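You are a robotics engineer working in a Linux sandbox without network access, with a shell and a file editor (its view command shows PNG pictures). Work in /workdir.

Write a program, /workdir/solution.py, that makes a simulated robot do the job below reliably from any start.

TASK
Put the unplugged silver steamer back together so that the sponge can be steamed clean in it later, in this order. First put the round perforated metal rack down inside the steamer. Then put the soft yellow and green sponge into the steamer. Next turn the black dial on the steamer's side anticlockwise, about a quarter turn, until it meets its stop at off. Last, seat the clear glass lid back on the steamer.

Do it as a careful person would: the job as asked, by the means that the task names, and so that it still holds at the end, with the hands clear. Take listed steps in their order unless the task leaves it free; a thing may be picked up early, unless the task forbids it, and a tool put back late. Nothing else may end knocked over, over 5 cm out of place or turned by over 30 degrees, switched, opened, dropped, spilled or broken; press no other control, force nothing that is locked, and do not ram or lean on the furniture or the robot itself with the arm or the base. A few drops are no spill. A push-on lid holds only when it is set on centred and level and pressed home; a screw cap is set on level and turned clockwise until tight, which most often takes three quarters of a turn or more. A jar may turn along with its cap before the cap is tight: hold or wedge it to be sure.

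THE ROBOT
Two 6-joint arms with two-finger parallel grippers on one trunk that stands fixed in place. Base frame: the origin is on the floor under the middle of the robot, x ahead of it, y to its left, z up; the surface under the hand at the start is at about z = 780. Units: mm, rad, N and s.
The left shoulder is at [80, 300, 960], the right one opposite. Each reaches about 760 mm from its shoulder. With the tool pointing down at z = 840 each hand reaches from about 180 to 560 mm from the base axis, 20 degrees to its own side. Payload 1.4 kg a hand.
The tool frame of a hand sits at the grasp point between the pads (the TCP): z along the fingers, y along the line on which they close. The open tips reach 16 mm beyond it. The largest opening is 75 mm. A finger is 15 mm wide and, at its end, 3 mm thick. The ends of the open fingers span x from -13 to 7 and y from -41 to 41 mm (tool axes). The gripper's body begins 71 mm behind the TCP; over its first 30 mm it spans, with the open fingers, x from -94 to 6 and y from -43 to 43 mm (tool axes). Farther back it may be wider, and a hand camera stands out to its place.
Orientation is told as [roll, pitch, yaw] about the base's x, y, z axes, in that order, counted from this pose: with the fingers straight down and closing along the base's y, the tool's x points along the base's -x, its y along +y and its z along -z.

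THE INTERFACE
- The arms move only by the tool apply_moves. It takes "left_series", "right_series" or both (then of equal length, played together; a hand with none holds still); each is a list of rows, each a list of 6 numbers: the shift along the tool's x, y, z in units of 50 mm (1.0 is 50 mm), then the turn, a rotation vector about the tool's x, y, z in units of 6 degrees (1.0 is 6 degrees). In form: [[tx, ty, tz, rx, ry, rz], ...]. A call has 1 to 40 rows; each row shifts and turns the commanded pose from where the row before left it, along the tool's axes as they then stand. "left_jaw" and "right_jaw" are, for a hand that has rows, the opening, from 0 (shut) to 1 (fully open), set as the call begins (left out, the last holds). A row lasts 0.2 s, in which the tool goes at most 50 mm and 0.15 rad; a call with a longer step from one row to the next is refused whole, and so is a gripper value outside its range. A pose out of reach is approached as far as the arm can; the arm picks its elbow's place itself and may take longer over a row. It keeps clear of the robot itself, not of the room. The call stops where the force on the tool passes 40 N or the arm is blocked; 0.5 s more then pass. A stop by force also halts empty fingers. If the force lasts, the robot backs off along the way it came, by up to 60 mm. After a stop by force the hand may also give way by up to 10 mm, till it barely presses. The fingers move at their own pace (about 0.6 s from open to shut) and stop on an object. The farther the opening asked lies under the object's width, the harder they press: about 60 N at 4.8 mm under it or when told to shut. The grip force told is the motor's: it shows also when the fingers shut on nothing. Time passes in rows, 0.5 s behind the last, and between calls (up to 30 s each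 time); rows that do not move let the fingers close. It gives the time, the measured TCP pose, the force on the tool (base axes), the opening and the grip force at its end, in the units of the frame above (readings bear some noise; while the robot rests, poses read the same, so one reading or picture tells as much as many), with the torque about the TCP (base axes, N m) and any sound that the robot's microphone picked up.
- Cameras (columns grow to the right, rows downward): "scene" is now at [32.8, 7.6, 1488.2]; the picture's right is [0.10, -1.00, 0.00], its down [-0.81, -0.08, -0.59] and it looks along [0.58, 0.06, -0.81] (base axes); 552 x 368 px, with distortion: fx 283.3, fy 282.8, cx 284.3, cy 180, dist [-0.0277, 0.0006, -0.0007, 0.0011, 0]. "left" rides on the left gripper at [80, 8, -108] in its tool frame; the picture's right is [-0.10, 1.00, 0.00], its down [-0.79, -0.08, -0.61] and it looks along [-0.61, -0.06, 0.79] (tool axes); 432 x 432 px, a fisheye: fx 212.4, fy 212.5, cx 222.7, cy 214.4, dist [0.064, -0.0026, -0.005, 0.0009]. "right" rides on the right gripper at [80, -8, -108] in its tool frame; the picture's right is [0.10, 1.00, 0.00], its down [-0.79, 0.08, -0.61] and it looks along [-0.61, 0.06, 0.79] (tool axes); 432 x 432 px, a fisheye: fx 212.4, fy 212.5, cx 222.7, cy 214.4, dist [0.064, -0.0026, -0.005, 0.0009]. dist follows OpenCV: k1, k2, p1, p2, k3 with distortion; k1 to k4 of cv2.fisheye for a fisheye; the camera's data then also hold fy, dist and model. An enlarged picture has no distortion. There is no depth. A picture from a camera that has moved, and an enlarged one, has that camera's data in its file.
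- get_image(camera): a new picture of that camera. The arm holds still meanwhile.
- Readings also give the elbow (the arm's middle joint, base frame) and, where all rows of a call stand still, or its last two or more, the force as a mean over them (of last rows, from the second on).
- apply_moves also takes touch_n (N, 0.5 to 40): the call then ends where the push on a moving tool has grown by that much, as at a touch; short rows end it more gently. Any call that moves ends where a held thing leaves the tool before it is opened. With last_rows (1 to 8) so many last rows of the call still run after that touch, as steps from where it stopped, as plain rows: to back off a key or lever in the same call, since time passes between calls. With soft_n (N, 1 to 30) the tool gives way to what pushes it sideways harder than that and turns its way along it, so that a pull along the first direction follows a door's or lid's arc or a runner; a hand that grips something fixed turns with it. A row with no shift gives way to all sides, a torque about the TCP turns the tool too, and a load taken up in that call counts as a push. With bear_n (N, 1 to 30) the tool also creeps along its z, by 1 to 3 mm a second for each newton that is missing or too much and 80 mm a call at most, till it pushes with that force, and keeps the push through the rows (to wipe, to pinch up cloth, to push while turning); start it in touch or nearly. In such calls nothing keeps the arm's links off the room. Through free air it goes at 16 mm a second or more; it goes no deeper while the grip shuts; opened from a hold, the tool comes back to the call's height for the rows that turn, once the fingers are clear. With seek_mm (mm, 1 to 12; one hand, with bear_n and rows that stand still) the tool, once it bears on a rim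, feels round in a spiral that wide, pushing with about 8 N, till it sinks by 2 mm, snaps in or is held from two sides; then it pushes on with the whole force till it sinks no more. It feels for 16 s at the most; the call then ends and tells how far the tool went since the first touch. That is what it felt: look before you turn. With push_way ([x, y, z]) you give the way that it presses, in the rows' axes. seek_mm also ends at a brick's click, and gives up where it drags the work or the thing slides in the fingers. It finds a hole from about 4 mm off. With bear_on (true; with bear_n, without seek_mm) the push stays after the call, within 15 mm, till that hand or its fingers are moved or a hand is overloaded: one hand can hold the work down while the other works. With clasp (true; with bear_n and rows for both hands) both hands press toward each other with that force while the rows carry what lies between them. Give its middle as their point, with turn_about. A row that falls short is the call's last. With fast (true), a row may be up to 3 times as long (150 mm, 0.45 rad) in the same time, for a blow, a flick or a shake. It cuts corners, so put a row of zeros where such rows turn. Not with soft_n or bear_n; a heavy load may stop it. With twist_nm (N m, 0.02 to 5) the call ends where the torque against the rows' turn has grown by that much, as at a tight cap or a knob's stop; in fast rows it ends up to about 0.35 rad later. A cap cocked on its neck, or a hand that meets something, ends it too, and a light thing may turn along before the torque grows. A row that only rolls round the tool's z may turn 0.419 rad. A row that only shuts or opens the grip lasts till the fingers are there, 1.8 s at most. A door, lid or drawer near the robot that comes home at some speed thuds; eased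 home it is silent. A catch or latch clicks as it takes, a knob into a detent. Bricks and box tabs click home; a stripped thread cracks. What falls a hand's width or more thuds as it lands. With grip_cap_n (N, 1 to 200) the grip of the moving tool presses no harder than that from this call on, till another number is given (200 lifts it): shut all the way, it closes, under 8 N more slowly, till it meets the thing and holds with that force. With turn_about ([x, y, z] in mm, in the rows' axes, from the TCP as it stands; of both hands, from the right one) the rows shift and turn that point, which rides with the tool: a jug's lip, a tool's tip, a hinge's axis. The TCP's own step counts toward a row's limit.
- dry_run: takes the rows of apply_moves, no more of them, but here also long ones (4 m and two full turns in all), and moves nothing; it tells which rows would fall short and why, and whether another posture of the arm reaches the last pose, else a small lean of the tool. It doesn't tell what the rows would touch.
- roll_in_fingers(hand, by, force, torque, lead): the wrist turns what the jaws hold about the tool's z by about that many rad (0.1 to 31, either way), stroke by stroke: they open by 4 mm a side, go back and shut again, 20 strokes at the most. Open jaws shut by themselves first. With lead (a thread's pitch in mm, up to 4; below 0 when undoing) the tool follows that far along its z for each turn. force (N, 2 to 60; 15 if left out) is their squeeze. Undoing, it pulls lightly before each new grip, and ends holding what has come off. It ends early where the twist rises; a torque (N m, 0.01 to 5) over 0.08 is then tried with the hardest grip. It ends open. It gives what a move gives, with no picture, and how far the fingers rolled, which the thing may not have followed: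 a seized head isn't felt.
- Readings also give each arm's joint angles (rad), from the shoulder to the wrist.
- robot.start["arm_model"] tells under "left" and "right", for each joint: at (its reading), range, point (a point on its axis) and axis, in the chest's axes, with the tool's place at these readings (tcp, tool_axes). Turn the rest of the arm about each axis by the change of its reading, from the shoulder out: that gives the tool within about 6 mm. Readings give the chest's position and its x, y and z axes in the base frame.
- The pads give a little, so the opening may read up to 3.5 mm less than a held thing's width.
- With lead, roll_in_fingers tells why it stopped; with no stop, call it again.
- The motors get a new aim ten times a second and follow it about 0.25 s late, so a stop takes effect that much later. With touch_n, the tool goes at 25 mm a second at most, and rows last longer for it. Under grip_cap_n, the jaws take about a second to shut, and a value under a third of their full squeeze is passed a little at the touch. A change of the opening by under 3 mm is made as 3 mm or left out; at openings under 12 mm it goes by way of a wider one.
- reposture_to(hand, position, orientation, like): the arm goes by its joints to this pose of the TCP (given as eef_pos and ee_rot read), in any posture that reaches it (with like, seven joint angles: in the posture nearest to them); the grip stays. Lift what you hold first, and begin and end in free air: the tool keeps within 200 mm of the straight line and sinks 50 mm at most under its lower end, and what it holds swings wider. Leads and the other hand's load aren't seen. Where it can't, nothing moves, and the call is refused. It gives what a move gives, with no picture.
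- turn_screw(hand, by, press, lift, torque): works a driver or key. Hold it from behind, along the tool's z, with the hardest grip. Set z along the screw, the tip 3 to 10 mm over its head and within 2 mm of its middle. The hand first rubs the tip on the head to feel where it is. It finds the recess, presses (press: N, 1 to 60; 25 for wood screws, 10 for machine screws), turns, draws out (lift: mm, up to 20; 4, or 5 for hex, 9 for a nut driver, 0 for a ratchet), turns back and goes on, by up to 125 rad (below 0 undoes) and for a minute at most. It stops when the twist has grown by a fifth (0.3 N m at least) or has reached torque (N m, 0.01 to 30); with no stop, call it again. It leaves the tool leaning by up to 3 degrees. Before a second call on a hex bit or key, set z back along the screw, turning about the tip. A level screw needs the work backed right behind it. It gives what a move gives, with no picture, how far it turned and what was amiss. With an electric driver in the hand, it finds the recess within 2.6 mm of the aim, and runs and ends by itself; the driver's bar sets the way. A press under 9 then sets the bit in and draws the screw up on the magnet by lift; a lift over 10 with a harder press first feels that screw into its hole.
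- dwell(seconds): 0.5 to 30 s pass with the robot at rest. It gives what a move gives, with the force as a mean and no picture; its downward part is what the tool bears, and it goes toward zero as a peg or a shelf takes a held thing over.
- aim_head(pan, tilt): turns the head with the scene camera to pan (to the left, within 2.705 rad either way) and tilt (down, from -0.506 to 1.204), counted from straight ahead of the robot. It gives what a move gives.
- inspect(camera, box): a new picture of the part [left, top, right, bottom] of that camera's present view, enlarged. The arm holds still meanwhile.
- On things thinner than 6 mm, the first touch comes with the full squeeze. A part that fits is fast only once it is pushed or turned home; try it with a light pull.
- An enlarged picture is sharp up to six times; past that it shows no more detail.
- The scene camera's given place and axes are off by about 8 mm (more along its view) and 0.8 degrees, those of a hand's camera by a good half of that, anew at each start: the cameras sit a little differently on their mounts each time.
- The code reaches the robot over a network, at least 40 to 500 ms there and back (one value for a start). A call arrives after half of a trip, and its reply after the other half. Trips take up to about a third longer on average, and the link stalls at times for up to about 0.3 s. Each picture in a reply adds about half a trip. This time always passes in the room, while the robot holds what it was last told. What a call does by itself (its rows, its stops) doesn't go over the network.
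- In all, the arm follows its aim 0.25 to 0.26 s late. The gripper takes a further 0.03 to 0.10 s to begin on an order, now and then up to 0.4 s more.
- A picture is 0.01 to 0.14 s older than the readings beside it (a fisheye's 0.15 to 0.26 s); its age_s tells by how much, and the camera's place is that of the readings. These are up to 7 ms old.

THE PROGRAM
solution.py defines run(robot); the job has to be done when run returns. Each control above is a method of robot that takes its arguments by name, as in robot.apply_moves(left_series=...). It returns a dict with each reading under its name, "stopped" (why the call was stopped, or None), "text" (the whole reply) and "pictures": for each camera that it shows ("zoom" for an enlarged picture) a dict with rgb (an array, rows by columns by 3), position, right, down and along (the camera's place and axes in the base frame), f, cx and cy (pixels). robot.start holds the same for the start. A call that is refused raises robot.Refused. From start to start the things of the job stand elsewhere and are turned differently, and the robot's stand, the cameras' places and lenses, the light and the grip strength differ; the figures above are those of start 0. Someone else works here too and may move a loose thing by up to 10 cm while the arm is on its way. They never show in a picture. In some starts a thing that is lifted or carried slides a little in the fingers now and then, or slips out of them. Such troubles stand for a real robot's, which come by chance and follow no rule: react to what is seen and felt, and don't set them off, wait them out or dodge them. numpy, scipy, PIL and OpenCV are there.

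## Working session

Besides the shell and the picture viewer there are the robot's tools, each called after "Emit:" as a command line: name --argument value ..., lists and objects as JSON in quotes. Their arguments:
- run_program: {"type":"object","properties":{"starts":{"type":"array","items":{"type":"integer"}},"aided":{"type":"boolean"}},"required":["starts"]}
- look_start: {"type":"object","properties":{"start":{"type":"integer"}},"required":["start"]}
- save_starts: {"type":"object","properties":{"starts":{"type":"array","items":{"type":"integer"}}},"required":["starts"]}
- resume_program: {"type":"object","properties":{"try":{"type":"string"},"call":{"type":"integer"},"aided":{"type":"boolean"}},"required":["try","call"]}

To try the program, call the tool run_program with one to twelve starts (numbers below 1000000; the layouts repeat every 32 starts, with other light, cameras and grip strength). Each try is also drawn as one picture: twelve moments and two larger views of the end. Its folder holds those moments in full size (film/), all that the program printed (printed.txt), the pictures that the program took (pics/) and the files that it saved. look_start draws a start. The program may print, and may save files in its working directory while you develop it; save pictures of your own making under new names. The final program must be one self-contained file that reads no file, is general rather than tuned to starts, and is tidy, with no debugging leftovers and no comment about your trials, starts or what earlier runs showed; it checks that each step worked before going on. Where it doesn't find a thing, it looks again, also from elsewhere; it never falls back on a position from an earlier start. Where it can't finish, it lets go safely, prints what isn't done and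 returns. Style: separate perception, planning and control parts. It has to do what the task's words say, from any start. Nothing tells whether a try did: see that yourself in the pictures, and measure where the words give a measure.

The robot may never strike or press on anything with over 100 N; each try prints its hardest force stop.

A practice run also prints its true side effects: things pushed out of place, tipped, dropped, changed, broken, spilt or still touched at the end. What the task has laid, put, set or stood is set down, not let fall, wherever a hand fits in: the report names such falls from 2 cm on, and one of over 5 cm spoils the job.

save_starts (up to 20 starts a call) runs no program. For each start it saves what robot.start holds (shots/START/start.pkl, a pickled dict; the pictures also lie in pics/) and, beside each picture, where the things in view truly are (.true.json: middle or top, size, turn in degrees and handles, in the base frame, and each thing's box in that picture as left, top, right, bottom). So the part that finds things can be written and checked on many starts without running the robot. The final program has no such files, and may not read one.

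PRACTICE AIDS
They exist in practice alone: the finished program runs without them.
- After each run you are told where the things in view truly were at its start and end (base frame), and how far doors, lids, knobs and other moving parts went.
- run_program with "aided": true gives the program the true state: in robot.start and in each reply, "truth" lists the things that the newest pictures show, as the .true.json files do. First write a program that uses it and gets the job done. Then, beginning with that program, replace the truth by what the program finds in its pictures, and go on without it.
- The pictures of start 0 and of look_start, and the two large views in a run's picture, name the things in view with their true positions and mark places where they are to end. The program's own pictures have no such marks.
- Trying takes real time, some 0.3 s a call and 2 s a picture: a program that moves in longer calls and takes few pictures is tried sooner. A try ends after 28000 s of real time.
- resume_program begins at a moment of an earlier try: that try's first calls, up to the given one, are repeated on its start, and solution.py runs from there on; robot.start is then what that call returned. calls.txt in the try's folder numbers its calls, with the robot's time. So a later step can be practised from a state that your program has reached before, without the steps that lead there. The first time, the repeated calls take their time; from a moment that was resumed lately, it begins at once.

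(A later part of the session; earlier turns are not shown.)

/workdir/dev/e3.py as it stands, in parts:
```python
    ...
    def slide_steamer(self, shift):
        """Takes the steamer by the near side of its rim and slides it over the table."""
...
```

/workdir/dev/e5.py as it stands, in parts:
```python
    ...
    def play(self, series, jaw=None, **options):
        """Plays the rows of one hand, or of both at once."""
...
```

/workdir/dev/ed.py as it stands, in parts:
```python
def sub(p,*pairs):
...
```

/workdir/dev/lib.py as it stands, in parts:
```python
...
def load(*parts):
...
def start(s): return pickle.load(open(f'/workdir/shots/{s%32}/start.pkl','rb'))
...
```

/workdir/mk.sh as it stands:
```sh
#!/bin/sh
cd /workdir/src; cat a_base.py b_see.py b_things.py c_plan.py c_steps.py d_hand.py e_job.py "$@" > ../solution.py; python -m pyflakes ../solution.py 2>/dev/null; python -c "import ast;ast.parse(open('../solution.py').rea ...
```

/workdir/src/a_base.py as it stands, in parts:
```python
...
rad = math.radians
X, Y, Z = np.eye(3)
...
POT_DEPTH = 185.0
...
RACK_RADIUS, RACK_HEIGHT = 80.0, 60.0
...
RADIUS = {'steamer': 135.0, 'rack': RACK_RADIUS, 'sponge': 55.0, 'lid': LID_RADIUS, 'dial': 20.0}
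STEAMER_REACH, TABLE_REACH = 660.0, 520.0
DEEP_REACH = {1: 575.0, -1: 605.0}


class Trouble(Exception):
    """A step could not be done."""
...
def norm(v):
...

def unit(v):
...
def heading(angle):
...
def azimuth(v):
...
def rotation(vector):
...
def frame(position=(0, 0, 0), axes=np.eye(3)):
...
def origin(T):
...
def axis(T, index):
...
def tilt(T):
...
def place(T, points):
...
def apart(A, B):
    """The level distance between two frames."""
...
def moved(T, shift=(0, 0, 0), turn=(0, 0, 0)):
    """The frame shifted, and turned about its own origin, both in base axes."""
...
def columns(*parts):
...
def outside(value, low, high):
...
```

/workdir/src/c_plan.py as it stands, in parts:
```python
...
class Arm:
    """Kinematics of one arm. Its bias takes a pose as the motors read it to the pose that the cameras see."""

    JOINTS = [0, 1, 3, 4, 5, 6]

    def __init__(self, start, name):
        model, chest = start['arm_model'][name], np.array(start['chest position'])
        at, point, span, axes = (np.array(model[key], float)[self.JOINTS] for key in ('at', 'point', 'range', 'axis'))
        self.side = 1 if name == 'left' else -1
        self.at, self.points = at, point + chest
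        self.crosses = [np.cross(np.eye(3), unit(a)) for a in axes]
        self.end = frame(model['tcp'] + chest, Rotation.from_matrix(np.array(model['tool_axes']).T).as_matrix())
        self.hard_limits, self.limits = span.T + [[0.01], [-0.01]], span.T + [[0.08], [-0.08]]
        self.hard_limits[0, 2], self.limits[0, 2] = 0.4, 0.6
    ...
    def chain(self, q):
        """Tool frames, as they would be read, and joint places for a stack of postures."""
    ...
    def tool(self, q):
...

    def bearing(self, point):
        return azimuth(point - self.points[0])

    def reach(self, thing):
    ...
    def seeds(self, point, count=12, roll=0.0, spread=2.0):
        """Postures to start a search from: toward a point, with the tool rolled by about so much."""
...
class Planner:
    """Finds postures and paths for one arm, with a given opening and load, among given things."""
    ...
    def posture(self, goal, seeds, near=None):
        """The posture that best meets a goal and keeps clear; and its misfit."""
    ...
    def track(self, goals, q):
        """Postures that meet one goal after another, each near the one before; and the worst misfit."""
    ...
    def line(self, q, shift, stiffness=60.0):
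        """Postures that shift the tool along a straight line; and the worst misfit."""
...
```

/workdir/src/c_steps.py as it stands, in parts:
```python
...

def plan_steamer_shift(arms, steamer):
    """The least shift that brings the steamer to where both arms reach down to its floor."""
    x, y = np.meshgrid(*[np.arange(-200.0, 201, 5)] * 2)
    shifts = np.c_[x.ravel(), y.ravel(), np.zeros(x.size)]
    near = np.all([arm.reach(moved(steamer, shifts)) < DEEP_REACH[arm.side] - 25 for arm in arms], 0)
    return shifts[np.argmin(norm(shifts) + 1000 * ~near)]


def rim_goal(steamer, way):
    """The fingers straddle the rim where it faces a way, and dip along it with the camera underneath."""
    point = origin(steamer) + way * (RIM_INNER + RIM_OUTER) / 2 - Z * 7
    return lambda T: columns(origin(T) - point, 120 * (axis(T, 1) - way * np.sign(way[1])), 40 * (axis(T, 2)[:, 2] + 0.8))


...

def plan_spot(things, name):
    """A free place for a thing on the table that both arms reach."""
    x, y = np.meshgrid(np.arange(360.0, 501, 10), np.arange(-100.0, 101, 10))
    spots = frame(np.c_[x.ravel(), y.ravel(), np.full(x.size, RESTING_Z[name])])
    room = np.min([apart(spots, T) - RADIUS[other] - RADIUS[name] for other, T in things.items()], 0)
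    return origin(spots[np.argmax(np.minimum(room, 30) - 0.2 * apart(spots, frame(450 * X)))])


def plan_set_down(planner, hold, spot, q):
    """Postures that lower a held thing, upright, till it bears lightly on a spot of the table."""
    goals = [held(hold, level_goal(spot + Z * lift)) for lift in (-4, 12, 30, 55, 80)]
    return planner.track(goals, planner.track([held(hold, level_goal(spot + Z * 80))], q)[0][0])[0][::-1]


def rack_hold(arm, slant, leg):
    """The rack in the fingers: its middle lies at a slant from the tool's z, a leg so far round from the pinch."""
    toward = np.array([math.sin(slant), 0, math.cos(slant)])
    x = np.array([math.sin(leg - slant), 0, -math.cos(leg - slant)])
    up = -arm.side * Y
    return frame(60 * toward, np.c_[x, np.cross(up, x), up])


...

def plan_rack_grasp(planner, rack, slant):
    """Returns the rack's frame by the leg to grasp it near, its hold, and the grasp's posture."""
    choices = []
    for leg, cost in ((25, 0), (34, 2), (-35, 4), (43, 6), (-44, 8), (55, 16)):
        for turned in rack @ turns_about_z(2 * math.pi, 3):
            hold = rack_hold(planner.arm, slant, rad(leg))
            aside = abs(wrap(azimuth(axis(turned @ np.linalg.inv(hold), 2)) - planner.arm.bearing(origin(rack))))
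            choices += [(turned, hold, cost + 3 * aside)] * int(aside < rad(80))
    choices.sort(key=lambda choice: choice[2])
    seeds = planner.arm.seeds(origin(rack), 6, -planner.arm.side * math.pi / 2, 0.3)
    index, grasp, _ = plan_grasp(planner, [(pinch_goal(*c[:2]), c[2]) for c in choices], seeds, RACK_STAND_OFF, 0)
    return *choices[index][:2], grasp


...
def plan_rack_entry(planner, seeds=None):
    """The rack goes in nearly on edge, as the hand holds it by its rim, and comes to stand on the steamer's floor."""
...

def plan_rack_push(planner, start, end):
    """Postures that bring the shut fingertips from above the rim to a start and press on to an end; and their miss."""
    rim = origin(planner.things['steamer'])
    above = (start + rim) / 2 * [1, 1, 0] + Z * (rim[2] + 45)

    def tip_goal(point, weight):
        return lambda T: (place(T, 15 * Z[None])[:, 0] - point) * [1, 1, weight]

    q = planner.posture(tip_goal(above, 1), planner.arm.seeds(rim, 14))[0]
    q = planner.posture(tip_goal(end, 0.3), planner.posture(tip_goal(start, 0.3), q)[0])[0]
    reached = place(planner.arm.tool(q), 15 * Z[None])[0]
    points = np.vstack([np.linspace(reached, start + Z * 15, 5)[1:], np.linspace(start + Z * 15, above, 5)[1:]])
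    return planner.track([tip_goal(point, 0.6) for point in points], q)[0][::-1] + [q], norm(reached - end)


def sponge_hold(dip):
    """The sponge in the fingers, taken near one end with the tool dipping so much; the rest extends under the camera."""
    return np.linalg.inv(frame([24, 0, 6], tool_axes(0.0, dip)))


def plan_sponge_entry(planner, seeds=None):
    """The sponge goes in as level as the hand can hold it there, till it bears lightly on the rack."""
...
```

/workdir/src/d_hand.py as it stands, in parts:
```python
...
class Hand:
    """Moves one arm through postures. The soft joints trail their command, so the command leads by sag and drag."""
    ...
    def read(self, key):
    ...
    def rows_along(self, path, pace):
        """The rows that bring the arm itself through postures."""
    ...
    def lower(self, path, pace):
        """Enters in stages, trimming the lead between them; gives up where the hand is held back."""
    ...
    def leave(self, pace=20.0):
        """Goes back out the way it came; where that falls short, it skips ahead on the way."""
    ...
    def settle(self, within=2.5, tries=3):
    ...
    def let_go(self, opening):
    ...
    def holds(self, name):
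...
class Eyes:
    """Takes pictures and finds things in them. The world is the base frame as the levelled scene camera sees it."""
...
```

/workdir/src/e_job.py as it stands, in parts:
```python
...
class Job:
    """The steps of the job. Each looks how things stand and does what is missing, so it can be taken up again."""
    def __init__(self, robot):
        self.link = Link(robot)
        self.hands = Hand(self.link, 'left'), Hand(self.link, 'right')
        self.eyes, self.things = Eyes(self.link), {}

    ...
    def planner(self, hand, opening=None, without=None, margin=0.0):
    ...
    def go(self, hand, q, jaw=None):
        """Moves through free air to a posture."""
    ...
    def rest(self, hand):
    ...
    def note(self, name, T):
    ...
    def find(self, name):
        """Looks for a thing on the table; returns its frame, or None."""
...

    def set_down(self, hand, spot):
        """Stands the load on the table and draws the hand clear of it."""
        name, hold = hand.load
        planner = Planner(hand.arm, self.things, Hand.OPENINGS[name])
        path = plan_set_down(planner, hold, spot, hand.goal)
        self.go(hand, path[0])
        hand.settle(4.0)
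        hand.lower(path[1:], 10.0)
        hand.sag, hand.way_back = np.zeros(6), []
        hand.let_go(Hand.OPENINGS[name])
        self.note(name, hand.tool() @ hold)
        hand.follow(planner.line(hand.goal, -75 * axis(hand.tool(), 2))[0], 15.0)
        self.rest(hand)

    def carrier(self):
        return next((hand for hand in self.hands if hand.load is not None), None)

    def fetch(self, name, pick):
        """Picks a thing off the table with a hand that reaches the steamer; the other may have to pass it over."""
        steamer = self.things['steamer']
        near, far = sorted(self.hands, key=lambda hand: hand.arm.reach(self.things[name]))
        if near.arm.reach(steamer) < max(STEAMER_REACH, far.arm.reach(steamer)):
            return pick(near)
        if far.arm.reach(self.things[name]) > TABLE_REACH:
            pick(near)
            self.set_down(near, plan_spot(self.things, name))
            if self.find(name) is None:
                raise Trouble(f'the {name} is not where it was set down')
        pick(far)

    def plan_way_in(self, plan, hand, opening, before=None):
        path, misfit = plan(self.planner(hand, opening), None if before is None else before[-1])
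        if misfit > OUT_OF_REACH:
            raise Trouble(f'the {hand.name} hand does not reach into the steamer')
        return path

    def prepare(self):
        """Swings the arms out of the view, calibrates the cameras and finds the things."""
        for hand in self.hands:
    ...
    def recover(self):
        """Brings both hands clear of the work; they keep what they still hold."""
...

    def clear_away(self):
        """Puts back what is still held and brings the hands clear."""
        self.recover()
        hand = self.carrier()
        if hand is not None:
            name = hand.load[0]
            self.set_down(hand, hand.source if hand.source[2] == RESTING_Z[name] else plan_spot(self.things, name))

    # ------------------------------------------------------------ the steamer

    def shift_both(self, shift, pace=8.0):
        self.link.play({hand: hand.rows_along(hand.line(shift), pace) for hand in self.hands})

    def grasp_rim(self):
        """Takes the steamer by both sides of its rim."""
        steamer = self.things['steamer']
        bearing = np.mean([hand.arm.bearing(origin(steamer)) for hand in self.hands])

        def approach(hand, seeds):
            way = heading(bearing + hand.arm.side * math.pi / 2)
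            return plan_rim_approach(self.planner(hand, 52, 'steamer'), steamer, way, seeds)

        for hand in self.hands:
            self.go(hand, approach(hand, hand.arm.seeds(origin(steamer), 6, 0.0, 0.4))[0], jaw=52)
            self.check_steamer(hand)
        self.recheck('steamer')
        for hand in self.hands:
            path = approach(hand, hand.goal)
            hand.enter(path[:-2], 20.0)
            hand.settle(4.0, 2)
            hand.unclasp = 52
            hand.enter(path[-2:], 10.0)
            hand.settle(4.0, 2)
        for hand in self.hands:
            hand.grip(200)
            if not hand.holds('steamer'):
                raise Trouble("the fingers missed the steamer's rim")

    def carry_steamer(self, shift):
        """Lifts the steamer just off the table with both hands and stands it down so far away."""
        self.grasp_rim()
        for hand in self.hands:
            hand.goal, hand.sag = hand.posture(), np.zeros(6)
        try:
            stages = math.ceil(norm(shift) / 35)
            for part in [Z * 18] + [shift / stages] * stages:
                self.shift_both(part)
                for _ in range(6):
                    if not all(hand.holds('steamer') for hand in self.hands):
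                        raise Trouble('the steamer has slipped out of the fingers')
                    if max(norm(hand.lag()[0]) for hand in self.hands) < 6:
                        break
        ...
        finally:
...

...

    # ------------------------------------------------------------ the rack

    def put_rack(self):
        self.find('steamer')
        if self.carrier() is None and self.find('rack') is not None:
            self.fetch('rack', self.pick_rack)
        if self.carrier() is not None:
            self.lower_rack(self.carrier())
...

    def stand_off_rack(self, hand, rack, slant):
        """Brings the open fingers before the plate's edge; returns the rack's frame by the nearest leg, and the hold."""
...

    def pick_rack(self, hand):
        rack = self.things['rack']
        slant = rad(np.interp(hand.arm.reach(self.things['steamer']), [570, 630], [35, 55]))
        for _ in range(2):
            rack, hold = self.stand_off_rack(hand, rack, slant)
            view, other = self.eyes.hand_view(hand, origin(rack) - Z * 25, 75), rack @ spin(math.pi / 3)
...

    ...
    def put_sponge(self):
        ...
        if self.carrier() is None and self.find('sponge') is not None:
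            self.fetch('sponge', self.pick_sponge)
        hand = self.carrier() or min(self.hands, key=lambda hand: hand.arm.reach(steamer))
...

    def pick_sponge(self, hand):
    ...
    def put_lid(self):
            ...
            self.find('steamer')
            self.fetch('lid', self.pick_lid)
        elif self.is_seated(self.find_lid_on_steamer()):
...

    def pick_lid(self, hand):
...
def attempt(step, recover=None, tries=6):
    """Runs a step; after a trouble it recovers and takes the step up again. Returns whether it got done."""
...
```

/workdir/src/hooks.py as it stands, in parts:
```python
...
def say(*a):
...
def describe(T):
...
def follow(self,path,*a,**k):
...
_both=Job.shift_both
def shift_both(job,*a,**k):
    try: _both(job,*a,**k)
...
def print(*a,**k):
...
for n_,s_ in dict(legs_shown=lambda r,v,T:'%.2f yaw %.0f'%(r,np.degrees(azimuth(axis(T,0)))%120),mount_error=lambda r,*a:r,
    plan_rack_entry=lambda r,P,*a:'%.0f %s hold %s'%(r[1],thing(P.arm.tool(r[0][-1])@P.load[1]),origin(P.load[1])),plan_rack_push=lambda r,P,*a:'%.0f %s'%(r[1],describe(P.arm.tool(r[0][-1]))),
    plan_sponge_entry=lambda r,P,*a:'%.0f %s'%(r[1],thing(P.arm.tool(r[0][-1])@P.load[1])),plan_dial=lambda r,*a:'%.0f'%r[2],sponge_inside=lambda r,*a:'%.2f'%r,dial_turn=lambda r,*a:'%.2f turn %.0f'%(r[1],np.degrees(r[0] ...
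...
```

```bash
cd /workdir; for r in runs/017_* runs/018_*; do echo "$(basename $r) $(grep -m1 'TRUE steamer' $r/trace.txt | sed 's/.*c \[//; s/, 900.*//')"; awk '/^=====/{p=($2=="put_rack")} p' $r/trace.txt | grep -E "rack_inside|plan_rack_push|plan_rack_entry" | sed 's/  */ /g; s/\[ /[/g' | awk '/plan_rack_entry/{e=$0;next} /rack_inside/{if(e)print "   " substr(e,12,70);e="";if(p)print "   " p;p="";print "   " substr($0,7);next} {p=substr($0,12)}' | head -6; done 2>/dev/null | cut -c1-110
```

```text
017_start0 607.0, 17.0
017_start13 445.0, -47.0
   entry 3 [439.7 -48.5 911.1] yaw -89 tilt 71.2 high -54 hold [31.4 -0.7
   inside 0.73 [442.7 -56.5 893.9] yaw 14 tilt 44.1 high -55 rel [11.5 -22.5 -147.6]
   push 12 [478 -102 922][-4 72 -77]
   inside 0.62 [445.5 -55.6 894.2] yaw 16 tilt 45.0 high -52 rel [15.4 -21.2 -147. ]
   push 0 [471 -90 910][17 85 -85]
   inside 0.91 [446.1 -51.7 894.7] yaw -1 tilt 0.5 high 53 rel [3.1 -0.4 -155.3]
017_start17 607.0, 11.0
017_start2 648.0, -15.0
   inside 0.03 [641.9 7. 899.5] yaw 28 tilt 6.7 high -8 rel [2.7 10.7 -150.3]
   inside 0.04 [644. 10.2 894.6] yaw 12 tilt 20.4 high -87 rel [2. 4. -153.6]
017_start25 503.0, 0.0
   entry 3 [497. -1.9 910.1] yaw -98 tilt 69.8 high -55 hold [38.9 -0.9 5
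   inside 0.76 [500.8 -10.5 893.7] yaw 19 tilt 44.5 high -48 rel [16.2 -20.5 -147.7]
   push 35 [541 -45 943][-76 62 73]
   inside 0.72 [501.1 -9.5 893.3] yaw 19 tilt 44.3 high -48 rel [16.5 -19.4 -148.1]
   push 0 [538 -55 910][3 78 -127]
   inside 0.91 [500.6 -6.2 893.7] yaw 11 tilt 1.4 high 97 rel [1.9 0.1 -156.3]
017_start28 500.0, -27.0
   entry 3 [488.6 -25. 911.6] yaw -89 tilt 71.1 high -57 hold [42.7 0.4 4
   inside 0.72 [496.2 -31.9 893.7] yaw 11 tilt 45.3 high -56 rel [17.7 -24.9 -147.4]
   push 14 [519 -78 922][-15 66 -91]
   inside 0.70 [495.6 -32.7 894.1] yaw 13 tilt 45.9 high -56 rel [17.3 -25.8 -146.8]
   push 0 [516 -64 910][15 82 -91]
   inside 0.91 [491.6 -26.2 894. ] yaw 1 tilt 1.4 high 95 rel [1.2 -0.6 -156. ]
017_start29 653.0, 100.0
   entry 29 [541.1 14.8 914.1] yaw 156 tilt 82.0 high 59 hold [43.9 -1. 4
   inside 0.02 [634.1 107.2 897.9] yaw -14 tilt 19.4 high -85 rel [-5.6 -13.8 -150.4]
   inside 0.04 [637.6 91.3 897.7] yaw 6 tilt 59.5 high 140 rel [-22.9 -3.2 -137.5]
017_start4 553.0, -50.0
017_start5 489.0, 51.0
   entry 2 [484.3 50.9 909.7] yaw -107 tilt 68.4 high -54 hold [55.5 4.2 
   inside 0.57 [485.6 41.5 894.2] yaw 2 tilt 44.1 high -67 rel [8.2 -25.5 -147.4]
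   push 0 [511 -9 910][-28 77 -112]
   inside 0.93 [484.4 45.8 895.1] yaw -6 tilt 2.8 high 176 rel [-2.7 -1.9 -154.9]
017_start6 492.0, -13.0
017_start7 420.0, -73.0
   entry 3 [424.1 -68.9 911.3] yaw -94 tilt 71.6 high -55 hold [34.2 3.2 
   inside 0.78 [430.3 -79.6 893.7] yaw 13 tilt 44.6 high -57 rel [13.7 -24.5 -147.6]
   push 19 [469 -118 928][-98 66 63]
   inside 0.77 [432.9 -78.3 894.3] yaw 16 tilt 45.4 high -53 rel [17.7 -22.7 -146.8]
   push 2 [457 -112 912][59 85 -62]
   inside 0.94 [425.7 -75.2 894.3] yaw 7 tilt 2.4 high 161 rel [-3.5 -2.1 -155.7]
017_start9 530.0, 38.0
018_start32 607.0, 17.0
018_start34 648.0, -15.0
   entry 7 [643.6 -21. 919.6] yaw -136 tilt 83.5 high -64 hold [51.6 -2. 
   inside 0.63 [650.6 -28.5 894. ] yaw -0 tilt 44.5 high -68 rel [10.5 -21. -147.4]
   push 97 [662 -87 1003][17 47 -89]
   inside 0.78 [648.8 -29.1 893.2] yaw -2 tilt 44.4 high -71 rel [7.7 -22. -148.2]
   push 63 [659 -82 967][-26 37 -83]
   inside 0.77 [648.5 -27.9 892.5] yaw -3 tilt 45.1 high -72 rel [6.9 -21.2 -148.6]
018_start36 553.0, -50.0
   entry 3 [547.6 -42.6 911.8] yaw -115 tilt 72.6 high -58 hold [34.4 0. 
   inside 0.61 [551.9 -51.6 893.6] yaw -2 tilt 44.4 high -69 rel [10.4 -24.9 -147.8]
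   push 1 [564 -98 910][-8 71 -109]
   inside 0.88 [550.2 -48. 894. ] yaw -6 tilt 1.7 high 111 rel [1. -0.9 -156. ]
018_start38 492.0, -13.0
   entry 3 [490.8 -9.9 911.3] yaw -99 tilt 71.6 high -55 hold [34.4 0. 49
   inside 0.69 [497.3 -18.2 894. ] yaw 8 tilt 43.9 high -60 rel [14.1 -22.2 -147.6]
   push 0 [515 -56 910][12 80 -94]
   inside 0.89 [495.4 -15.1 894.2] yaw 6 tilt 0.9 high 113 rel [1.5 -0.7 -155.8]
018_start41 530.0, 38.0
   entry 4 [525.9 39.9 912.6] yaw -126 tilt 74.4 high -59 hold [34.4 0. 4
   inside 0.59 [533.5 31.5 902.8] yaw -8 tilt 54.1 high -51 rel [20.5 -23. -134.8]
   push 22 [589 33 931][-50 64 66]
   inside 0.59 [530.6 31.4 893.7] yaw -5 tilt 44.5 high -74 rel [8.1 -24.4 -147.7]
   push 1 [546 -24 910][-32 74 -114]
   inside 0.88 [527.2 32.8 894.7] yaw -11 tilt 1.9 high -178 rel [-2.1 -2.8 -155.3]
018_start45 445.0, -47.0
   entry 3 [432.8 -36.3 910.6] yaw -92 tilt 70.3 high -58 hold [34.4 0. 4
   inside 0.69 [439.1 -42.9 893.2] yaw 8 tilt 44.3 high -58 rel [15.6 -21.1 -148.3]
   push 0 [457 -82 910][9 85 -85]
   inside 0.92 [436.4 -40.3 893.3] yaw -1 tilt 1.8 high 65 rel [2.4 0.2 -156.7]
018_start48 603.0, 50.0
   entry 7 [594.8 57.3 918.3] yaw -128 tilt 83.0 high -56 hold [50.2 -0. 
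   inside 0.54 [604.3 43. 894.8] yaw 5 tilt 47.5 high -64 rel [14.2 -28.8 -145.5]
   push 13 [621 -4 921][-23 60 -110]
   inside 0.75 [604.1 50. 894.8] yaw -5 tilt 1.6 high -17 rel [5.1 -2.2 -155.2]
018_start49 607.0, 11.0
   entry 5 [597.6 26.2 914.7] yaw -126 tilt 79.4 high -60 hold [45.5 0. 3
   inside 0.58 [600.2 16.3 893. ] yaw -7 tilt 44.3 high -77 rel [3.7 -25.8 -148.5]
   push 84 [613 -27 988][-58 41 66]
   inside 0.65 [603.3 16.5 892.8] yaw -12 tilt 39.0 high -78 rel [6. -23.6 -150.5]
   push 87 [608 -42 995][19 59 -99]
   inside 0.68 [604.6 16.3 892.9] yaw -8 tilt 44.4 high -75 rel [8.7 -25.7 -148.5]
018_start53 603.0, 0.0
   entry 5 [598.9 11.2 914.8] yaw 16 tilt 80.5 high -62 hold [43.3 0. 41.
   inside 0.73 [611.5 -4. 893.1] yaw 23 tilt 48.2 high -44 rel [26.3 -24.1 -146.9]
   push 29 [635 -42 936][-12 52 -98]
   inside 0.84 [601.5 -2.3 900.7] yaw 22 tilt 18.0 high -50 rel [6.1 -14. -147.8]
   push 46 [650 -22 951][-67 43 82]
   inside 0.83 [599.9 -1.1 897. ] yaw 22 tilt 17.2 high -49 rel [4.4 -12.5 -151.7]
018_start55 626.0, 26.0
   entry 7 [623.2 32.4 919.2] yaw 21 tilt 83.6 high -60 hold [49.1 0. 34.
   inside 0.73 [630.9 22.2 891.4] yaw -29 tilt 49.7 high -34 rel [20.3 -14.6 -148. ]
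   push 67 [683 6 969][-51 33 81]
   inside 0.75 [634.9 20.9 895.5] yaw -30 tilt 50.2 high -33 rel [23.9 -15.6 -143.7]
   push 64 [683 5 967][-53 34 81]
   inside 0.75 [635.4 20.7 895.1] yaw 40 tilt 50.9 high -31 rel [25.1 -15.3 -143.8]
018_start61 653.0, 100.0
   entry 6 [656.1 90.7 915.8] yaw 132 tilt 82.7 high 61 hold [48.3 0.8 39
   inside 0.52 [668. 102.5 891.7] yaw 7 tilt 44.6 high 71 rel [14.3 21.3 -149.6]
   push 46 [667 160 952][12 45 55]
   inside 0.49 [653.2 95. 892.7] yaw -11 tilt 47.8 high 60 rel [3.5 13.2 -147.5]
   push 45 [688 155 950][-8 45 57]
   inside 0.56 [651.1 98.1 892.5] yaw -12 tilt 48.9 high 61 rel [1.3 16.9 -147.3]
018_start62 653.0, 0.0
   entry 9 [638.2 14.4 921.3] yaw 22 tilt 85.0 high -61 hold [49.1 0. 34.
   inside 0.80 [647.4 -0.4 892.7] yaw 13 tilt 45.1 high -56 rel [16. -21.5 -148.5]
   push 67 [668 -46 971][-20 35 -86]
   inside 0.81 [646.1 1.1 892.9] yaw 12 tilt 45.5 high -57 rel [14.5 -20.3 -148.1]
   push 66 [667 -47 970][-21 35 -86]
   inside 0.79 [646.9 1.1 894.8] yaw 12 tilt 45.7 high -57 rel [15.5 -20.3 -146.1]
```

```bash
cd /workdir/dev; cat > k8.py <<'E'
from k4 import *
globals().update(load('a_base.py','b_see.py','b_things.py','c_plan.py','c_steps.py','d_hand.py'))
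exec(open('/workdir/src/hooks.py').read().split('def describe')[1].join(['def describe','']).split('def thing')[0])
A=[Arm(start(0),n) for n in('left','right')]
def tip_goal(point, weight): return lambda T: (place(T, 15 * Z[None])[:, 0] - point) * [1, 1, weight]
for p in[(420,-73),(500,0),(490,50),(540,0),(540,40),(550,-50),(570,40),(570,0),(600,50)]:
  S=frame([*p,1020.],rotation(Z*math.pi));print(p,'L%.0f'%A[0].reach(S))
  for hi in(-30,-55,-80):
    end=origin(S)-Z*125+heading(rad(hi))*48;P=Planner(A[0],{'steamer':S},0);o=[]
    for roll,sp,n in((0,2,14),(-1.6,.6,8),(-1.6,.6,24),(1.6,.6,12)):
        t=time.time();q,m=P.posture(tip_goal(end,.3),A[0].seeds(origin(S),n,roll,sp));T=A[0].tool(q)
        o.append('%3.0f %-14s'%(norm(place(T,15*Z[None])[0]-end),'['+describe(T).split('][')[1]))
    print('   ',hi,*o)
E
python k8.py
```

```text
(420, -73) L505
    -30  11 [-90  72  69]   35 [  0  69 -70]   35 [  0  69 -70]   11 [-90  72  69] 
    -55  19 [  2  69 -66]   19 [  2  69 -66]   19 [  2  69 -66]   21 [-13  73 -82] 
    -80   7 [-15  77 -82]    7 [-15  77 -82]    7 [-15  77 -82]   40 [-101   66   61]
(500, 0) L516
    -30  20 [-66  70  83]   30 [  1  69 -80]   30 [  1  69 -80]   20 [-66  70  83] 
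    -55  14 [ -22   74 -103]  14 [ -22   74 -103]  14 [ -22   74 -103]  34 [-80  66  70] 
    -80   1 [ -60   75 -141]   2 [ -60   75 -141]   2 [ -60   75 -141]  53 [-84  61  52] 
(490, 50) L480
    -30  17 [-89  71  54]   22 [ 30  69 -53]   22 [ 30  69 -53]   17 [-89  71  54] 
    -55   8 [ 16  79 -67]    8 [ 16  79 -67]    8 [ 16  79 -67]   34 [ 13  70 -48] 
    -80   0 [ -67   77 -153]   0 [-11  85 -94]    0 [ -63   76 -149]   1 [ -8  84 -87] 
(540, 0) L549
    -30  28 [-74  57  73]   31 [ -7  62 -91]   31 [ -7  62 -91]   22 [-56  64  92] 
    -55  16 [ -26   67 -109]  16 [ -26   67 -109]  16 [ -26   67 -109]  42 [ -9  56 -57] 
    -80   8 [ -19   70 -100]   8 [ -19   70 -100]   8 [ -19   70 -100]  60 [-77  55  60] 
(540, 40) L528
    -30  24 [-60  67  84]   27 [  0  67 -88]   27 [  0  67 -88]   24 [-60  67  84] 
    -55  11 [ -27   72 -114]  11 [ -27   72 -114]  11 [ -27   72 -114]  41 [-74  61  71] 
    -80   4 [-15  75 -99]    4 [-15  75 -99]    4 [-15  75 -99]   21 [-32  68 -77] 
(550, -50) L586
    -30  31 [-68  51  84]   44 [  0  49 -82]   44 [  0  49 -82]   31 [-68  51  84] 
    -55  29 [-14  55 -90]   29 [-14  55 -90]   29 [-14  55 -90]   47 [ -4  51 -75] 
    -80  27 [-26  57 -87]   27 [-26  57 -87]   27 [-26  57 -87]   46 [-20  51 -56] 
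(570, 40) L555
    -30  29 [-56  60  87]   32 [ 11  57 -77]   32 [ 11  57 -77]   29 [-56  60  87] 
    -55  17 [ -3  64 -90]   17 [ -3  64 -90]   17 [ -3  64 -90]   54 [-75  50  69] 
    -80  10 [-21  68 -98]   10 [-21  68 -98]   10 [-21  68 -98]   65 [-58  55  52] 
(570, 0) L575
    -30  33 [-68  52  79]   38 [  5  52 -81]   38 [  5  52 -81]   33 [-68  52  79] 
    -55  23 [ -9  58 -91]   23 [ -9  58 -91]   23 [ -9  58 -91]   52 [-78  44  71] 
    -80  20 [-25  61 -91]   20 [-25  61 -91]   20 [-25  61 -91]   70 [-57  51  57] 
(600, 50) L577
    -30  35 [  7  53 -85]   35 [  7  53 -85]   35 [  7  53 -85]   37 [-64  50  78] 
    -55  23 [ -9  58 -91]   23 [ -9  58 -91]   23 [ -9  58 -91]   37 [  2  56 -80] 
    -80  22 [-20  60 -87]   22 [-20  60 -87]   22 [-20  60 -87]   70 [-56  51  57] 
```

```bash
cd /workdir/dev; cat > e6.py <<'E'
from ed import sub
sub('c_steps.py',(("def plan_rack_push","def sponge_hold"),'''def plan_rack_press(planner, rack):
    """Postures that bring the shut fingertips in and press the rack's raised leg down; and how far they stay short."""
    rim, way = origin(planner.things['steamer']), unit(axis(rack, 0) * [1, 1, 0])
    plate = rim - Z * (POT_DEPTH - RACK_HEIGHT)

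    def tip(T):
        return origin(T) + 15 * axis(T, 2)

    def pressed(T):
        out, aside, up = np.array([way, np.cross(Z, way), Z]) @ (tip(T) - plate).T
        return columns(0.05 * (out - 48), outside(out, 45, 66), 0.4 * aside, 0.3 * up)

    q = planner.posture(pressed, planner.arm.seeds(rim, 16))[0]
    end = tip(planner.arm.tool(q))
    start = origin(rack) + axis(rack, 0) * ((end - rim) @ way) + Z * 15
    above = (start + rim) / 2 * [1, 1, 0] + Z * (rim[2] + 45)
    points = np.vstack([np.linspace(end, start, 5)[1:], np.linspace(start, above, 5)[1:]])
    path = planner.track([lambda T, point=point: (tip(T) - point) * [1, 1, 0.6] for point in points], q)[0]
    return path[::-1] + [q], end[2] - plate[2]


'''))
E
python e6.py; cat > k8.py <<'E'
from k4 import *
globals().update(load('a_base.py','b_see.py','b_things.py','c_plan.py','c_steps.py','d_hand.py'))
exec(open('/workdir/src/hooks.py').read().split('def describe')[1].join(['def describe','']).split('def thing')[0])
A=[Arm(start(0),n) for n in('left','right')]
for p in[(420,-73),(445,-47),(500,0),(490,50),(526,-24),(520,20),(540,0),(540,40),(550,-50),(553,50),(570,40),(570,0),(600,50)]:
    S=frame([*p,1020.],rotation(Z*math.pi));o=[]
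    for hi in(-35,-55,-75):
        R=frame(origin(S)-Z*126,rotation(Z*rad(hi))@rotation(-Y*rad(45)));P=Planner(A[0],{'steamer':S},0)
        path,m=plan_rack_press(P,R);T=A[0].tool(path[-1]);e=origin(T)+15*axis(T,2)-origin(S)
        o.append('%3.0f r%2.0f a%3.0f %-14s'%(m,norm(e[:2]),np.degrees(azimuth(e))-hi,'['+describe(T).split('][')[1]))
    a=A[1];h=rack_hold(a,rad(35),rad(25));q,m=plan_rack_entry(Planner(a,{'steamer':S},3,('rack',h)));R=a.tool(q[-1])@h
    h=sponge_hold(rad(70));q,m2=plan_sponge_entry(Planner(a,{'steamer':S},68,('sponge',h)));G=a.tool(q[-1])@h
    print('%-10s L%.0f R%.0f'%(p,A[0].reach(S),a.reach(S)),*o,'| rack %.0f t%.0f hi%.0f'%(m,np.degrees(tilt(R)),np.degrees(azimuth(-axis(R,2)))),'sp %.0f t%.0f z%.0f'%(m2,np.degrees(tilt(G)),origin(G)[2]))
E
python k8.py
```

```text
(420, -73) L505 R409   7 r66 a  2 [-76  71  84]   12 r66 a -4 [-14  70 -83]    3 r66 a -1 [ -36   75 -104] | rack 3 t70 hi-56 sp 10 t14 z916
(445, -47) L504 R444   9 r66 a  3 [-76  70  81]   10 r66 a -3 [-14  71 -86]    1 r64 a -0 [ -36   76 -107] | rack 3 t70 hi-56 sp 10 t14 z916
(500, 0)   L516 R516  16 r66 a  6 [-71  65  78]    9 r66 a -2 [-15  70 -94]    1 r62 a -0 [ -32   75 -111] | rack 3 t71 hi-57 sp 12 t16 z920
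(490, 50)  L480 R539  13 r58 a -5 [ 17  74 -67]    3 r60 a -1 [ -7  80 -91]    0 r52 a -0 [ -17   83 -100] | rack 3 t72 hi-55 sp 15 t18 z920
(526, -24) L551 R524  22 r67 a  8 [-66  57  84]   12 r60 a -5 [ -38   65 -118]   1 r62 a -0 [ -59   65 -138] | rack 3 t72 hi-57 sp 14 t17 z921
(520, 20)  L522 R544  19 r67 a -7 [  0  65 -83]    8 r66 a -2 [-15  69 -97]    1 r61 a -0 [ -31   74 -113] | rack 3 t73 hi-59 sp 16 t19 z922
(540, 0)   L549 R549  21 r52 a-11 [ -19   65 -103]  10 r63 a -4 [ -39   65 -121]   1 r60 a -0 [ -58   66 -139] | rack 4 t74 hi-58 sp 21 t16 z937
(540, 40)  L528 R572  18 r67 a -7 [  0  64 -86]    7 r66 a -2 [ -38   69 -125]   1 r53 a -0 [ -56   72 -138] | rack 4 t75 hi-60 sp 21 t18 z938
(550, -50) L586 R532  27 r55 a 13 [-64  52  88]   21 r63 a -3 [ -36   56 -115]  15 r61 a -1 [ -32   59 -110] | rack 3 t73 hi-59 sp 15 t18 z920
(553, 50)  L535 R588  17 r47 a-10 [ -14   70 -103]   6 r66 a -2 [ -39   68 -127]   1 r62 a -0 [ -31   72 -117] | rack 5 t78 hi-57 sp 21 t20 z939
(570, 40)  L555 R596  19 r55 a-10 [ -19   64 -108]  12 r66 a -3 [ -18   63 -104]  -0 r61 a  0 [ -54   65 -141] | rack 5 t79 hi-60 sp 21 t21 z939
(570, 0)   L575 R575  23 r61 a 11 [-46  57 101]   13 r62 a -3 [ -37   60 -121]   8 r66 a -2 [ -35   62 -118] | rack 4 t77 hi-59 sp 21 t20 z939
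(600, 50)  L577 R627  20 r62 a -9 [ -23   58 -113]  14 r61 a -1 [ -31   59 -120]   8 r63 a  0 [ -31   62 -118] | rack 42 t64 hi-52 sp 24 t30 z947
```

```bash
cd /workdir/dev; cat > e7.py <<'E'
from ed import sub
sub('a_base.py',("STEAMER_REACH, TABLE_REACH = 660.0, 520.0\nDEEP_REACH = {1: 575.0, -1: 605.0}\n","DEEP_REACH = 555.0\n"))
sub('c_plan.py',("    JOINTS = [0, 1, 3, 4, 5, 6]\n","    JOINTS = [0, 1, 3, 4, 5, 6]\n    STIFFNESS = 1000 * np.array([80, 80, 55, 17, 10, 10])\n"),
("    def bearing(self, point):",'''    def give(self, q, force):
        """How far the soft joints must be led for the tool to exert a force."""
        places = origin(self.chain(q + 1e-4 * np.eye(7, 6, -1))[0])
        return (places[1:] - places[0]) / 1e-4 @ force / self.STIFFNESS

    def bearing(self, point):'''))
sub('c_steps.py',(("def plan_steamer_shift","def rim_goal"),'''def plan_steamer_place(arms, things):
    """The nearest place that the steamer can be slid to and where both arms reach down to its floor."""
    x, y = np.meshgrid(*[np.arange(-200.0, 201, 5)] * 2)
    shifts = np.c_[x.ravel(), y.ravel(), np.zeros(x.size)]
    way = moved(things['steamer'], np.multiply.outer(np.linspace(0, 1, 9), shifts))
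    cost = norm(shifts) + sum(10 * np.maximum(arm.reach(way[-1]) - DEEP_REACH + 30, 0) for arm in arms)
    for name in things.keys() - {'steamer', 'dial'}:
        room = apart(way, things[name]) - RADIUS[name] - RADIUS['steamer']
        cost += 30 * np.maximum(np.minimum(room[0], 0) - room.min(0), 0)
    return origin(way[-1, np.argmin(cost)])


'''),
(("def plan_spot","def plan_set_down"),""),
("def rack_hold(arm, slant, leg):\n    \"\"\"The rack in the fingers: its middle lies at a slant from the tool's z, a leg so far round from the pinch.\"\"\"","def rack_hold(arm, leg, slant=rad(35)):\n    \"\"\"The rack in the fingers: a leg lies so far round from the pinch, its middle at a slant from the tool's z.\"\"\""),
("def plan_rack_grasp(planner, rack, slant):","def plan_rack_grasp(planner, rack):"),
("rack_hold(planner.arm, slant, rad(leg))","rack_hold(planner.arm, rad(leg))"))
sub('e_job.py',
("self.eyes, self.things = Eyes(self.link), {}","self.eyes, self.things, self.steamer_home = Eyes(self.link), {}, None"),
(("    def set_down(self","    def plan_way_in"),'''    def carrier(self):
        return next((hand for hand in self.hands if hand.load is not None), None)

    def nearest_hand(self, name):
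        return min(self.hands, key=lambda hand: hand.arm.reach(self.things[name]))

    def put_back(self):
        """Stands what a hand holds where it was taken from, and draws the hand clear of it."""
        hand = self.carrier()
        if hand is None:
            return
        name, hold = hand.load
        planner = Planner(hand.arm, self.things, Hand.OPENINGS[name])
        path = plan_set_down(planner, hold, hand.source, hand.goal)
        self.go(hand, path[0])
        hand.settle(4.0)
        hand.lower(path[1:], 10.0)
        hand.sag, hand.way_back = np.zeros(6), []
        hand.let_go(Hand.OPENINGS[name])
        self.note(name, hand.tool() @ hold)
        hand.follow(planner.line(hand.goal, -75 * axis(hand.tool(), 2))[0], 15.0)
        self.rest(hand)

'''),
(("    def clear_away","    # ------------------------------------------------------------ the steamer"),'''    def clear_away(self):
        self.recover()
        self.put_back()
        self.return_steamer()

'''),
(("    def shift_both","    def grasp_rim"),'''    def draw_steamer_near(self):
        """Slides the steamer nearer if it stands too far off for the hands to reach down into it."""
        steamer = self.find('steamer')
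        if max(hand.arm.reach(steamer) for hand in self.hands) > DEEP_REACH:
            self.put_back()
            self.slide_steamer(lambda: plan_steamer_place([hand.arm for hand in self.hands], self.things))

    def return_steamer(self):
        """Slides the steamer back to where it stood."""
        for _ in range(3):
            if self.steamer_home is None or norm(origin(self.find('steamer')) - self.steamer_home) < 20:
                self.steamer_home = None
                return
            self.slide_steamer(lambda: self.steamer_home)
        raise Trouble('the steamer does not slide back to its place')

    def shift_both(self, shift, pace=8.0):
        self.link.play({hand: hand.rows_along(hand.line(shift), pace) for hand in self.hands})

'''),
(("    def carry_steamer","    # ------------------------------------------------------------ the rack"),'''    def slide_steamer(self, target):
        """Slides the steamer to a place with both hands, which bear part of its weight so that it does not tip."""
        self.grasp_rim()
        start = origin(self.things['steamer'])
        self.steamer_home = start if self.steamer_home is None else self.steamer_home
        shift = target() - start
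        stages = math.ceil(norm(shift) / 35)
        for hand in self.hands:
            hand.goal = hand.posture()
        try:
            for part in [0 * Z] + [shift / stages] * stages:
                for hand in self.hands:
                    hand.sag = hand.arm.give(hand.goal, 5 * Z + 1.5 * unit(part))
                self.shift_both(part)
                if not all(hand.holds('steamer') for hand in self.hands):
                    raise Trouble("the steamer's rim has slipped out of the fingers")
        finally:
            self.release_rim()
        self.find('steamer')

    def release_rim(self):
        for hand in self.hands:
            hand.goal, hand.sag = hand.posture(), np.zeros(6)
            hand.way_back = hand.line(Z * 35 - 70 * axis(hand.tool(), 2))
        self.things['steamer'] = moved(self.things['steamer'], 0 * Z)
        self.shift_both(0 * Z, 5.0)
        for hand in self.hands:
            hand.let_go(52)
            hand.leave()
        for hand in self.hands:
            self.rest(hand)

'''),
('''        self.find('steamer')
        if self.carrier() is None and self.find('rack') is not None:
            self.fetch('rack', self.pick_rack)
''','''        self.draw_steamer_near()
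        if self.carrier() is None and self.find('rack') is not None:
            self.pick_rack(self.nearest_hand('rack'))
'''),
("def stand_off_rack(self, hand, rack, slant):","def stand_off_rack(self, hand, rack):"),
("plan_rack_grasp(planner, rack, slant)","plan_rack_grasp(planner, rack)"),
("        slant = rad(np.interp(hand.arm.reach(self.things['steamer']), [570, 630], [35, 55]))\n",""),
("self.stand_off_rack(hand, rack, slant)","self.stand_off_rack(hand, rack)"),
("self.fetch('sponge', self.pick_sponge)","self.pick_sponge(self.nearest_hand('sponge'))"),
("self.fetch('lid', self.pick_lid)","self.pick_lid(self.nearest_hand('lid'))"),
)
E
python e7.py; cd ..; cat > src/x4.py <<'E'
def run(robot):
    job=JOB[0]=Job(robot);job.prepare();job.find('rack')
    S=job.find('steamer');say('shift',plan_steamer_place([h.arm for h in job.hands],job.things)-origin(S))
    attempt(job.draw_steamer_near,job.recover)
    say('moved',origin(job.things['steamer']-S))
    attempt(job.return_steamer,job.recover)
    say('left',origin(job.things['steamer']-S))
E
sed -i 's/plan_rack_push=/plan_rack_press=/' src/hooks.py; ./mk.sh hooks.py x4.py
```

```text
(no output)
```

Emit:
run_program --starts '[30,29,0,19]' --aided true

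```text
start 30: the program ran to its end; ended at 1201 s after 530 calls; force stops 0; side effects: steamer plug tipped; picture: runs/021_start30/film.png
truly, at the start (base frame, mm): steaming rack middle [694.0, -281.0, 810.0], turned 11.0 degrees; food steamer middle [653.0, 0.0, 900.0], turned -90.0 degrees; sponge middle [481.0, -225.0, 796.0]; food steamer heat dial middle [538.0, 0.0, 832.0], turned to 120.0 degrees (shut 210.0, open 0.0); food steamer lid middle [427.0, 286.0, 811.0], turned -173.0 degrees
truly, at the end (base frame, mm): steaming rack middle [694.0, -281.0, 810.0], turned 11.0 degrees; food steamer middle [631.0, -5.0, 900.0], turned -91.0 degrees; sponge middle [481.0, -225.0, 796.0]; food steamer heat dial middle [516.0, -3.0, 832.0], turned to 120.0 degrees (shut 210.0, open 0.0); food steamer lid middle [427.0, 286.0, 811.0], turned -173.0 degrees
truly, parts that move: food steamer heat dial turns from 210 (shut) to 0 (open) degrees: 120 at the start, 120 to 120 on the way, 120 at the end
return_steamer: a move fell short: stopped in row 6 (left hand): the held thing left the tool; the commanded pose is now the measured one
return_steamer: the steamer does not slide back to its place
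return_steamer: the steamer does not slide back to its place
return_steamer: the steamer does not slide back to its place
return_steamer: the steamer does not slide back to its place
return_steamer: the steamer does not slide back to its place

start 29: the program ran to its end; ended at 813 s after 337 calls; force stops 0; side effects: none; picture: runs/021_start29/film.png
truly, at the start (base frame, mm): steaming rack middle [689.0, -141.0, 810.0], turned 169.0 degrees; food steamer middle [653.0, 100.0, 900.0], turned -90.0 degrees; sponge middle [484.0, -241.0, 796.0]; food steamer heat dial middle [538.0, 100.0, 832.0], turned to 120.0 degrees (shut 210.0, open 0.0); food steamer lid middle [424.0, 396.0, 811.0], turned -60.0 degrees; net mat middle [797.0, -442.0, 782.0], its own corners [[948.0, -580.0, 783.0], [951.0, -307.0, 781.0], [662.0, -289.0, 781.0], [643.0, -577.0, 782.0]], 100% lying open
truly, at the end (base frame, mm): steaming rack middle [689.0, -141.0, 810.0], turned 169.0 degrees; food steamer middle [642.0, 84.0, 900.0], turned -73.0 degrees; sponge middle [484.0, -241.0, 796.0]; food steamer heat dial middle [532.0, 51.0, 832.0], turned to 120.0 degrees (shut 210.0, open 0.0); food steamer lid middle [424.0, 396.0, 811.0], turned -60.0 degrees
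truly, parts that move: food steamer heat dial turns from 210 (shut) to 0 (open) degrees: 120 at the start, 120 to 120 on the way, 120 at the end
return_steamer: the steamer does not slide back to its place
return_steamer: the steamer does not slide back to its place
return_steamer: the steamer does not slide back to its place

start 0: the program ran to its end; ended at 1372 s after 535 calls; force stops 0; side effects: none; picture: runs/021_start0/film.png
truly, at the start (base frame, mm): steaming rack middle [671.0, -267.0, 810.0], turned -23.0 degrees; food steamer middle [607.0, 17.0, 900.0], turned -8.0 degrees; sponge middle [418.0, -193.0, 796.0]; food steamer heat dial middle [591.0, -97.0, 832.0], turned to 120.0 degrees (shut 210.0, open 0.0); food steamer lid middle [428.0, 296.0, 811.0], turned 19.0 degrees
truly, at the end (base frame, mm): steaming rack middle [671.0, -267.0, 810.0], turned -23.0 degrees; food steamer middle [581.0, 3.0, 900.0], turned 2.0 degrees; sponge middle [418.0, -193.0, 796.0]; food steamer heat dial middle [586.0, -112.0, 832.0], turned to 120.0 degrees (shut 210.0, open 0.0); food steamer lid middle [428.0, 296.0, 811.0], turned 19.0 degrees
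truly, parts that move: food steamer heat dial turns from 210 (shut) to 0 (open) degrees: 120 at the start, 120 to 120 on the way, 120 at the end
draw_steamer_near: a move fell short: stopped in row 6 (right hand): the held thing left the tool; the commanded pose is now the measured one
draw_steamer_near: a move fell short: stopped in row 5 (right hand): the held thing left the tool; the commanded pose is now the measured one
return_steamer: a move fell short: stopped in row 7 (right hand): the held thing left the tool; the commanded pose is now the measured one
return_steamer: the steamer does not slide back to its place
return_steamer: the steamer does not slide back to its place
return_steamer: the steamer does not slide back to its place
return_steamer: the steamer does not slide back to its place
return_steamer: the steamer does not slide back to its place

start 19: the program ran to its end; ended at 480 s after 210 calls; force stops 0; side effects: none; picture: runs/021_start19/film.png
truly, at the start (base frame, mm): steaming rack middle [645.0, -337.0, 810.0], turned 6.0 degrees; food steamer middle [589.0, -69.0, 900.0], turned -75.0 degrees; sponge middle [474.0, -373.0, 796.0]; food steamer heat dial middle [477.0, -98.0, 832.0], turned to 120.0 degrees (shut 210.0, open 0.0); food steamer lid middle [398.0, 248.0, 811.0], turned -142.0 degrees
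truly, at the end (base frame, mm): steaming rack middle [645.0, -337.0, 810.0], turned 6.0 degrees; food steamer middle [571.0, -62.0, 900.0], turned -86.0 degrees; sponge middle [474.0, -373.0, 796.0]; food steamer heat dial middle [456.0, -69.0, 832.0], turned to 120.0 degrees (shut 210.0, open 0.0); food steamer lid middle [398.0, 248.0, 811.0], turned -142.0 degrees
truly, parts that move: food steamer heat dial turns from 210 (shut) to 0 (open) degrees: 120 at the start, 120 to 120 on the way, 120 at the end
return_steamer: a move fell short: out of reach
return_steamer: a move fell short: out of reach
return_steamer: the steamer does not slide back to its place
```

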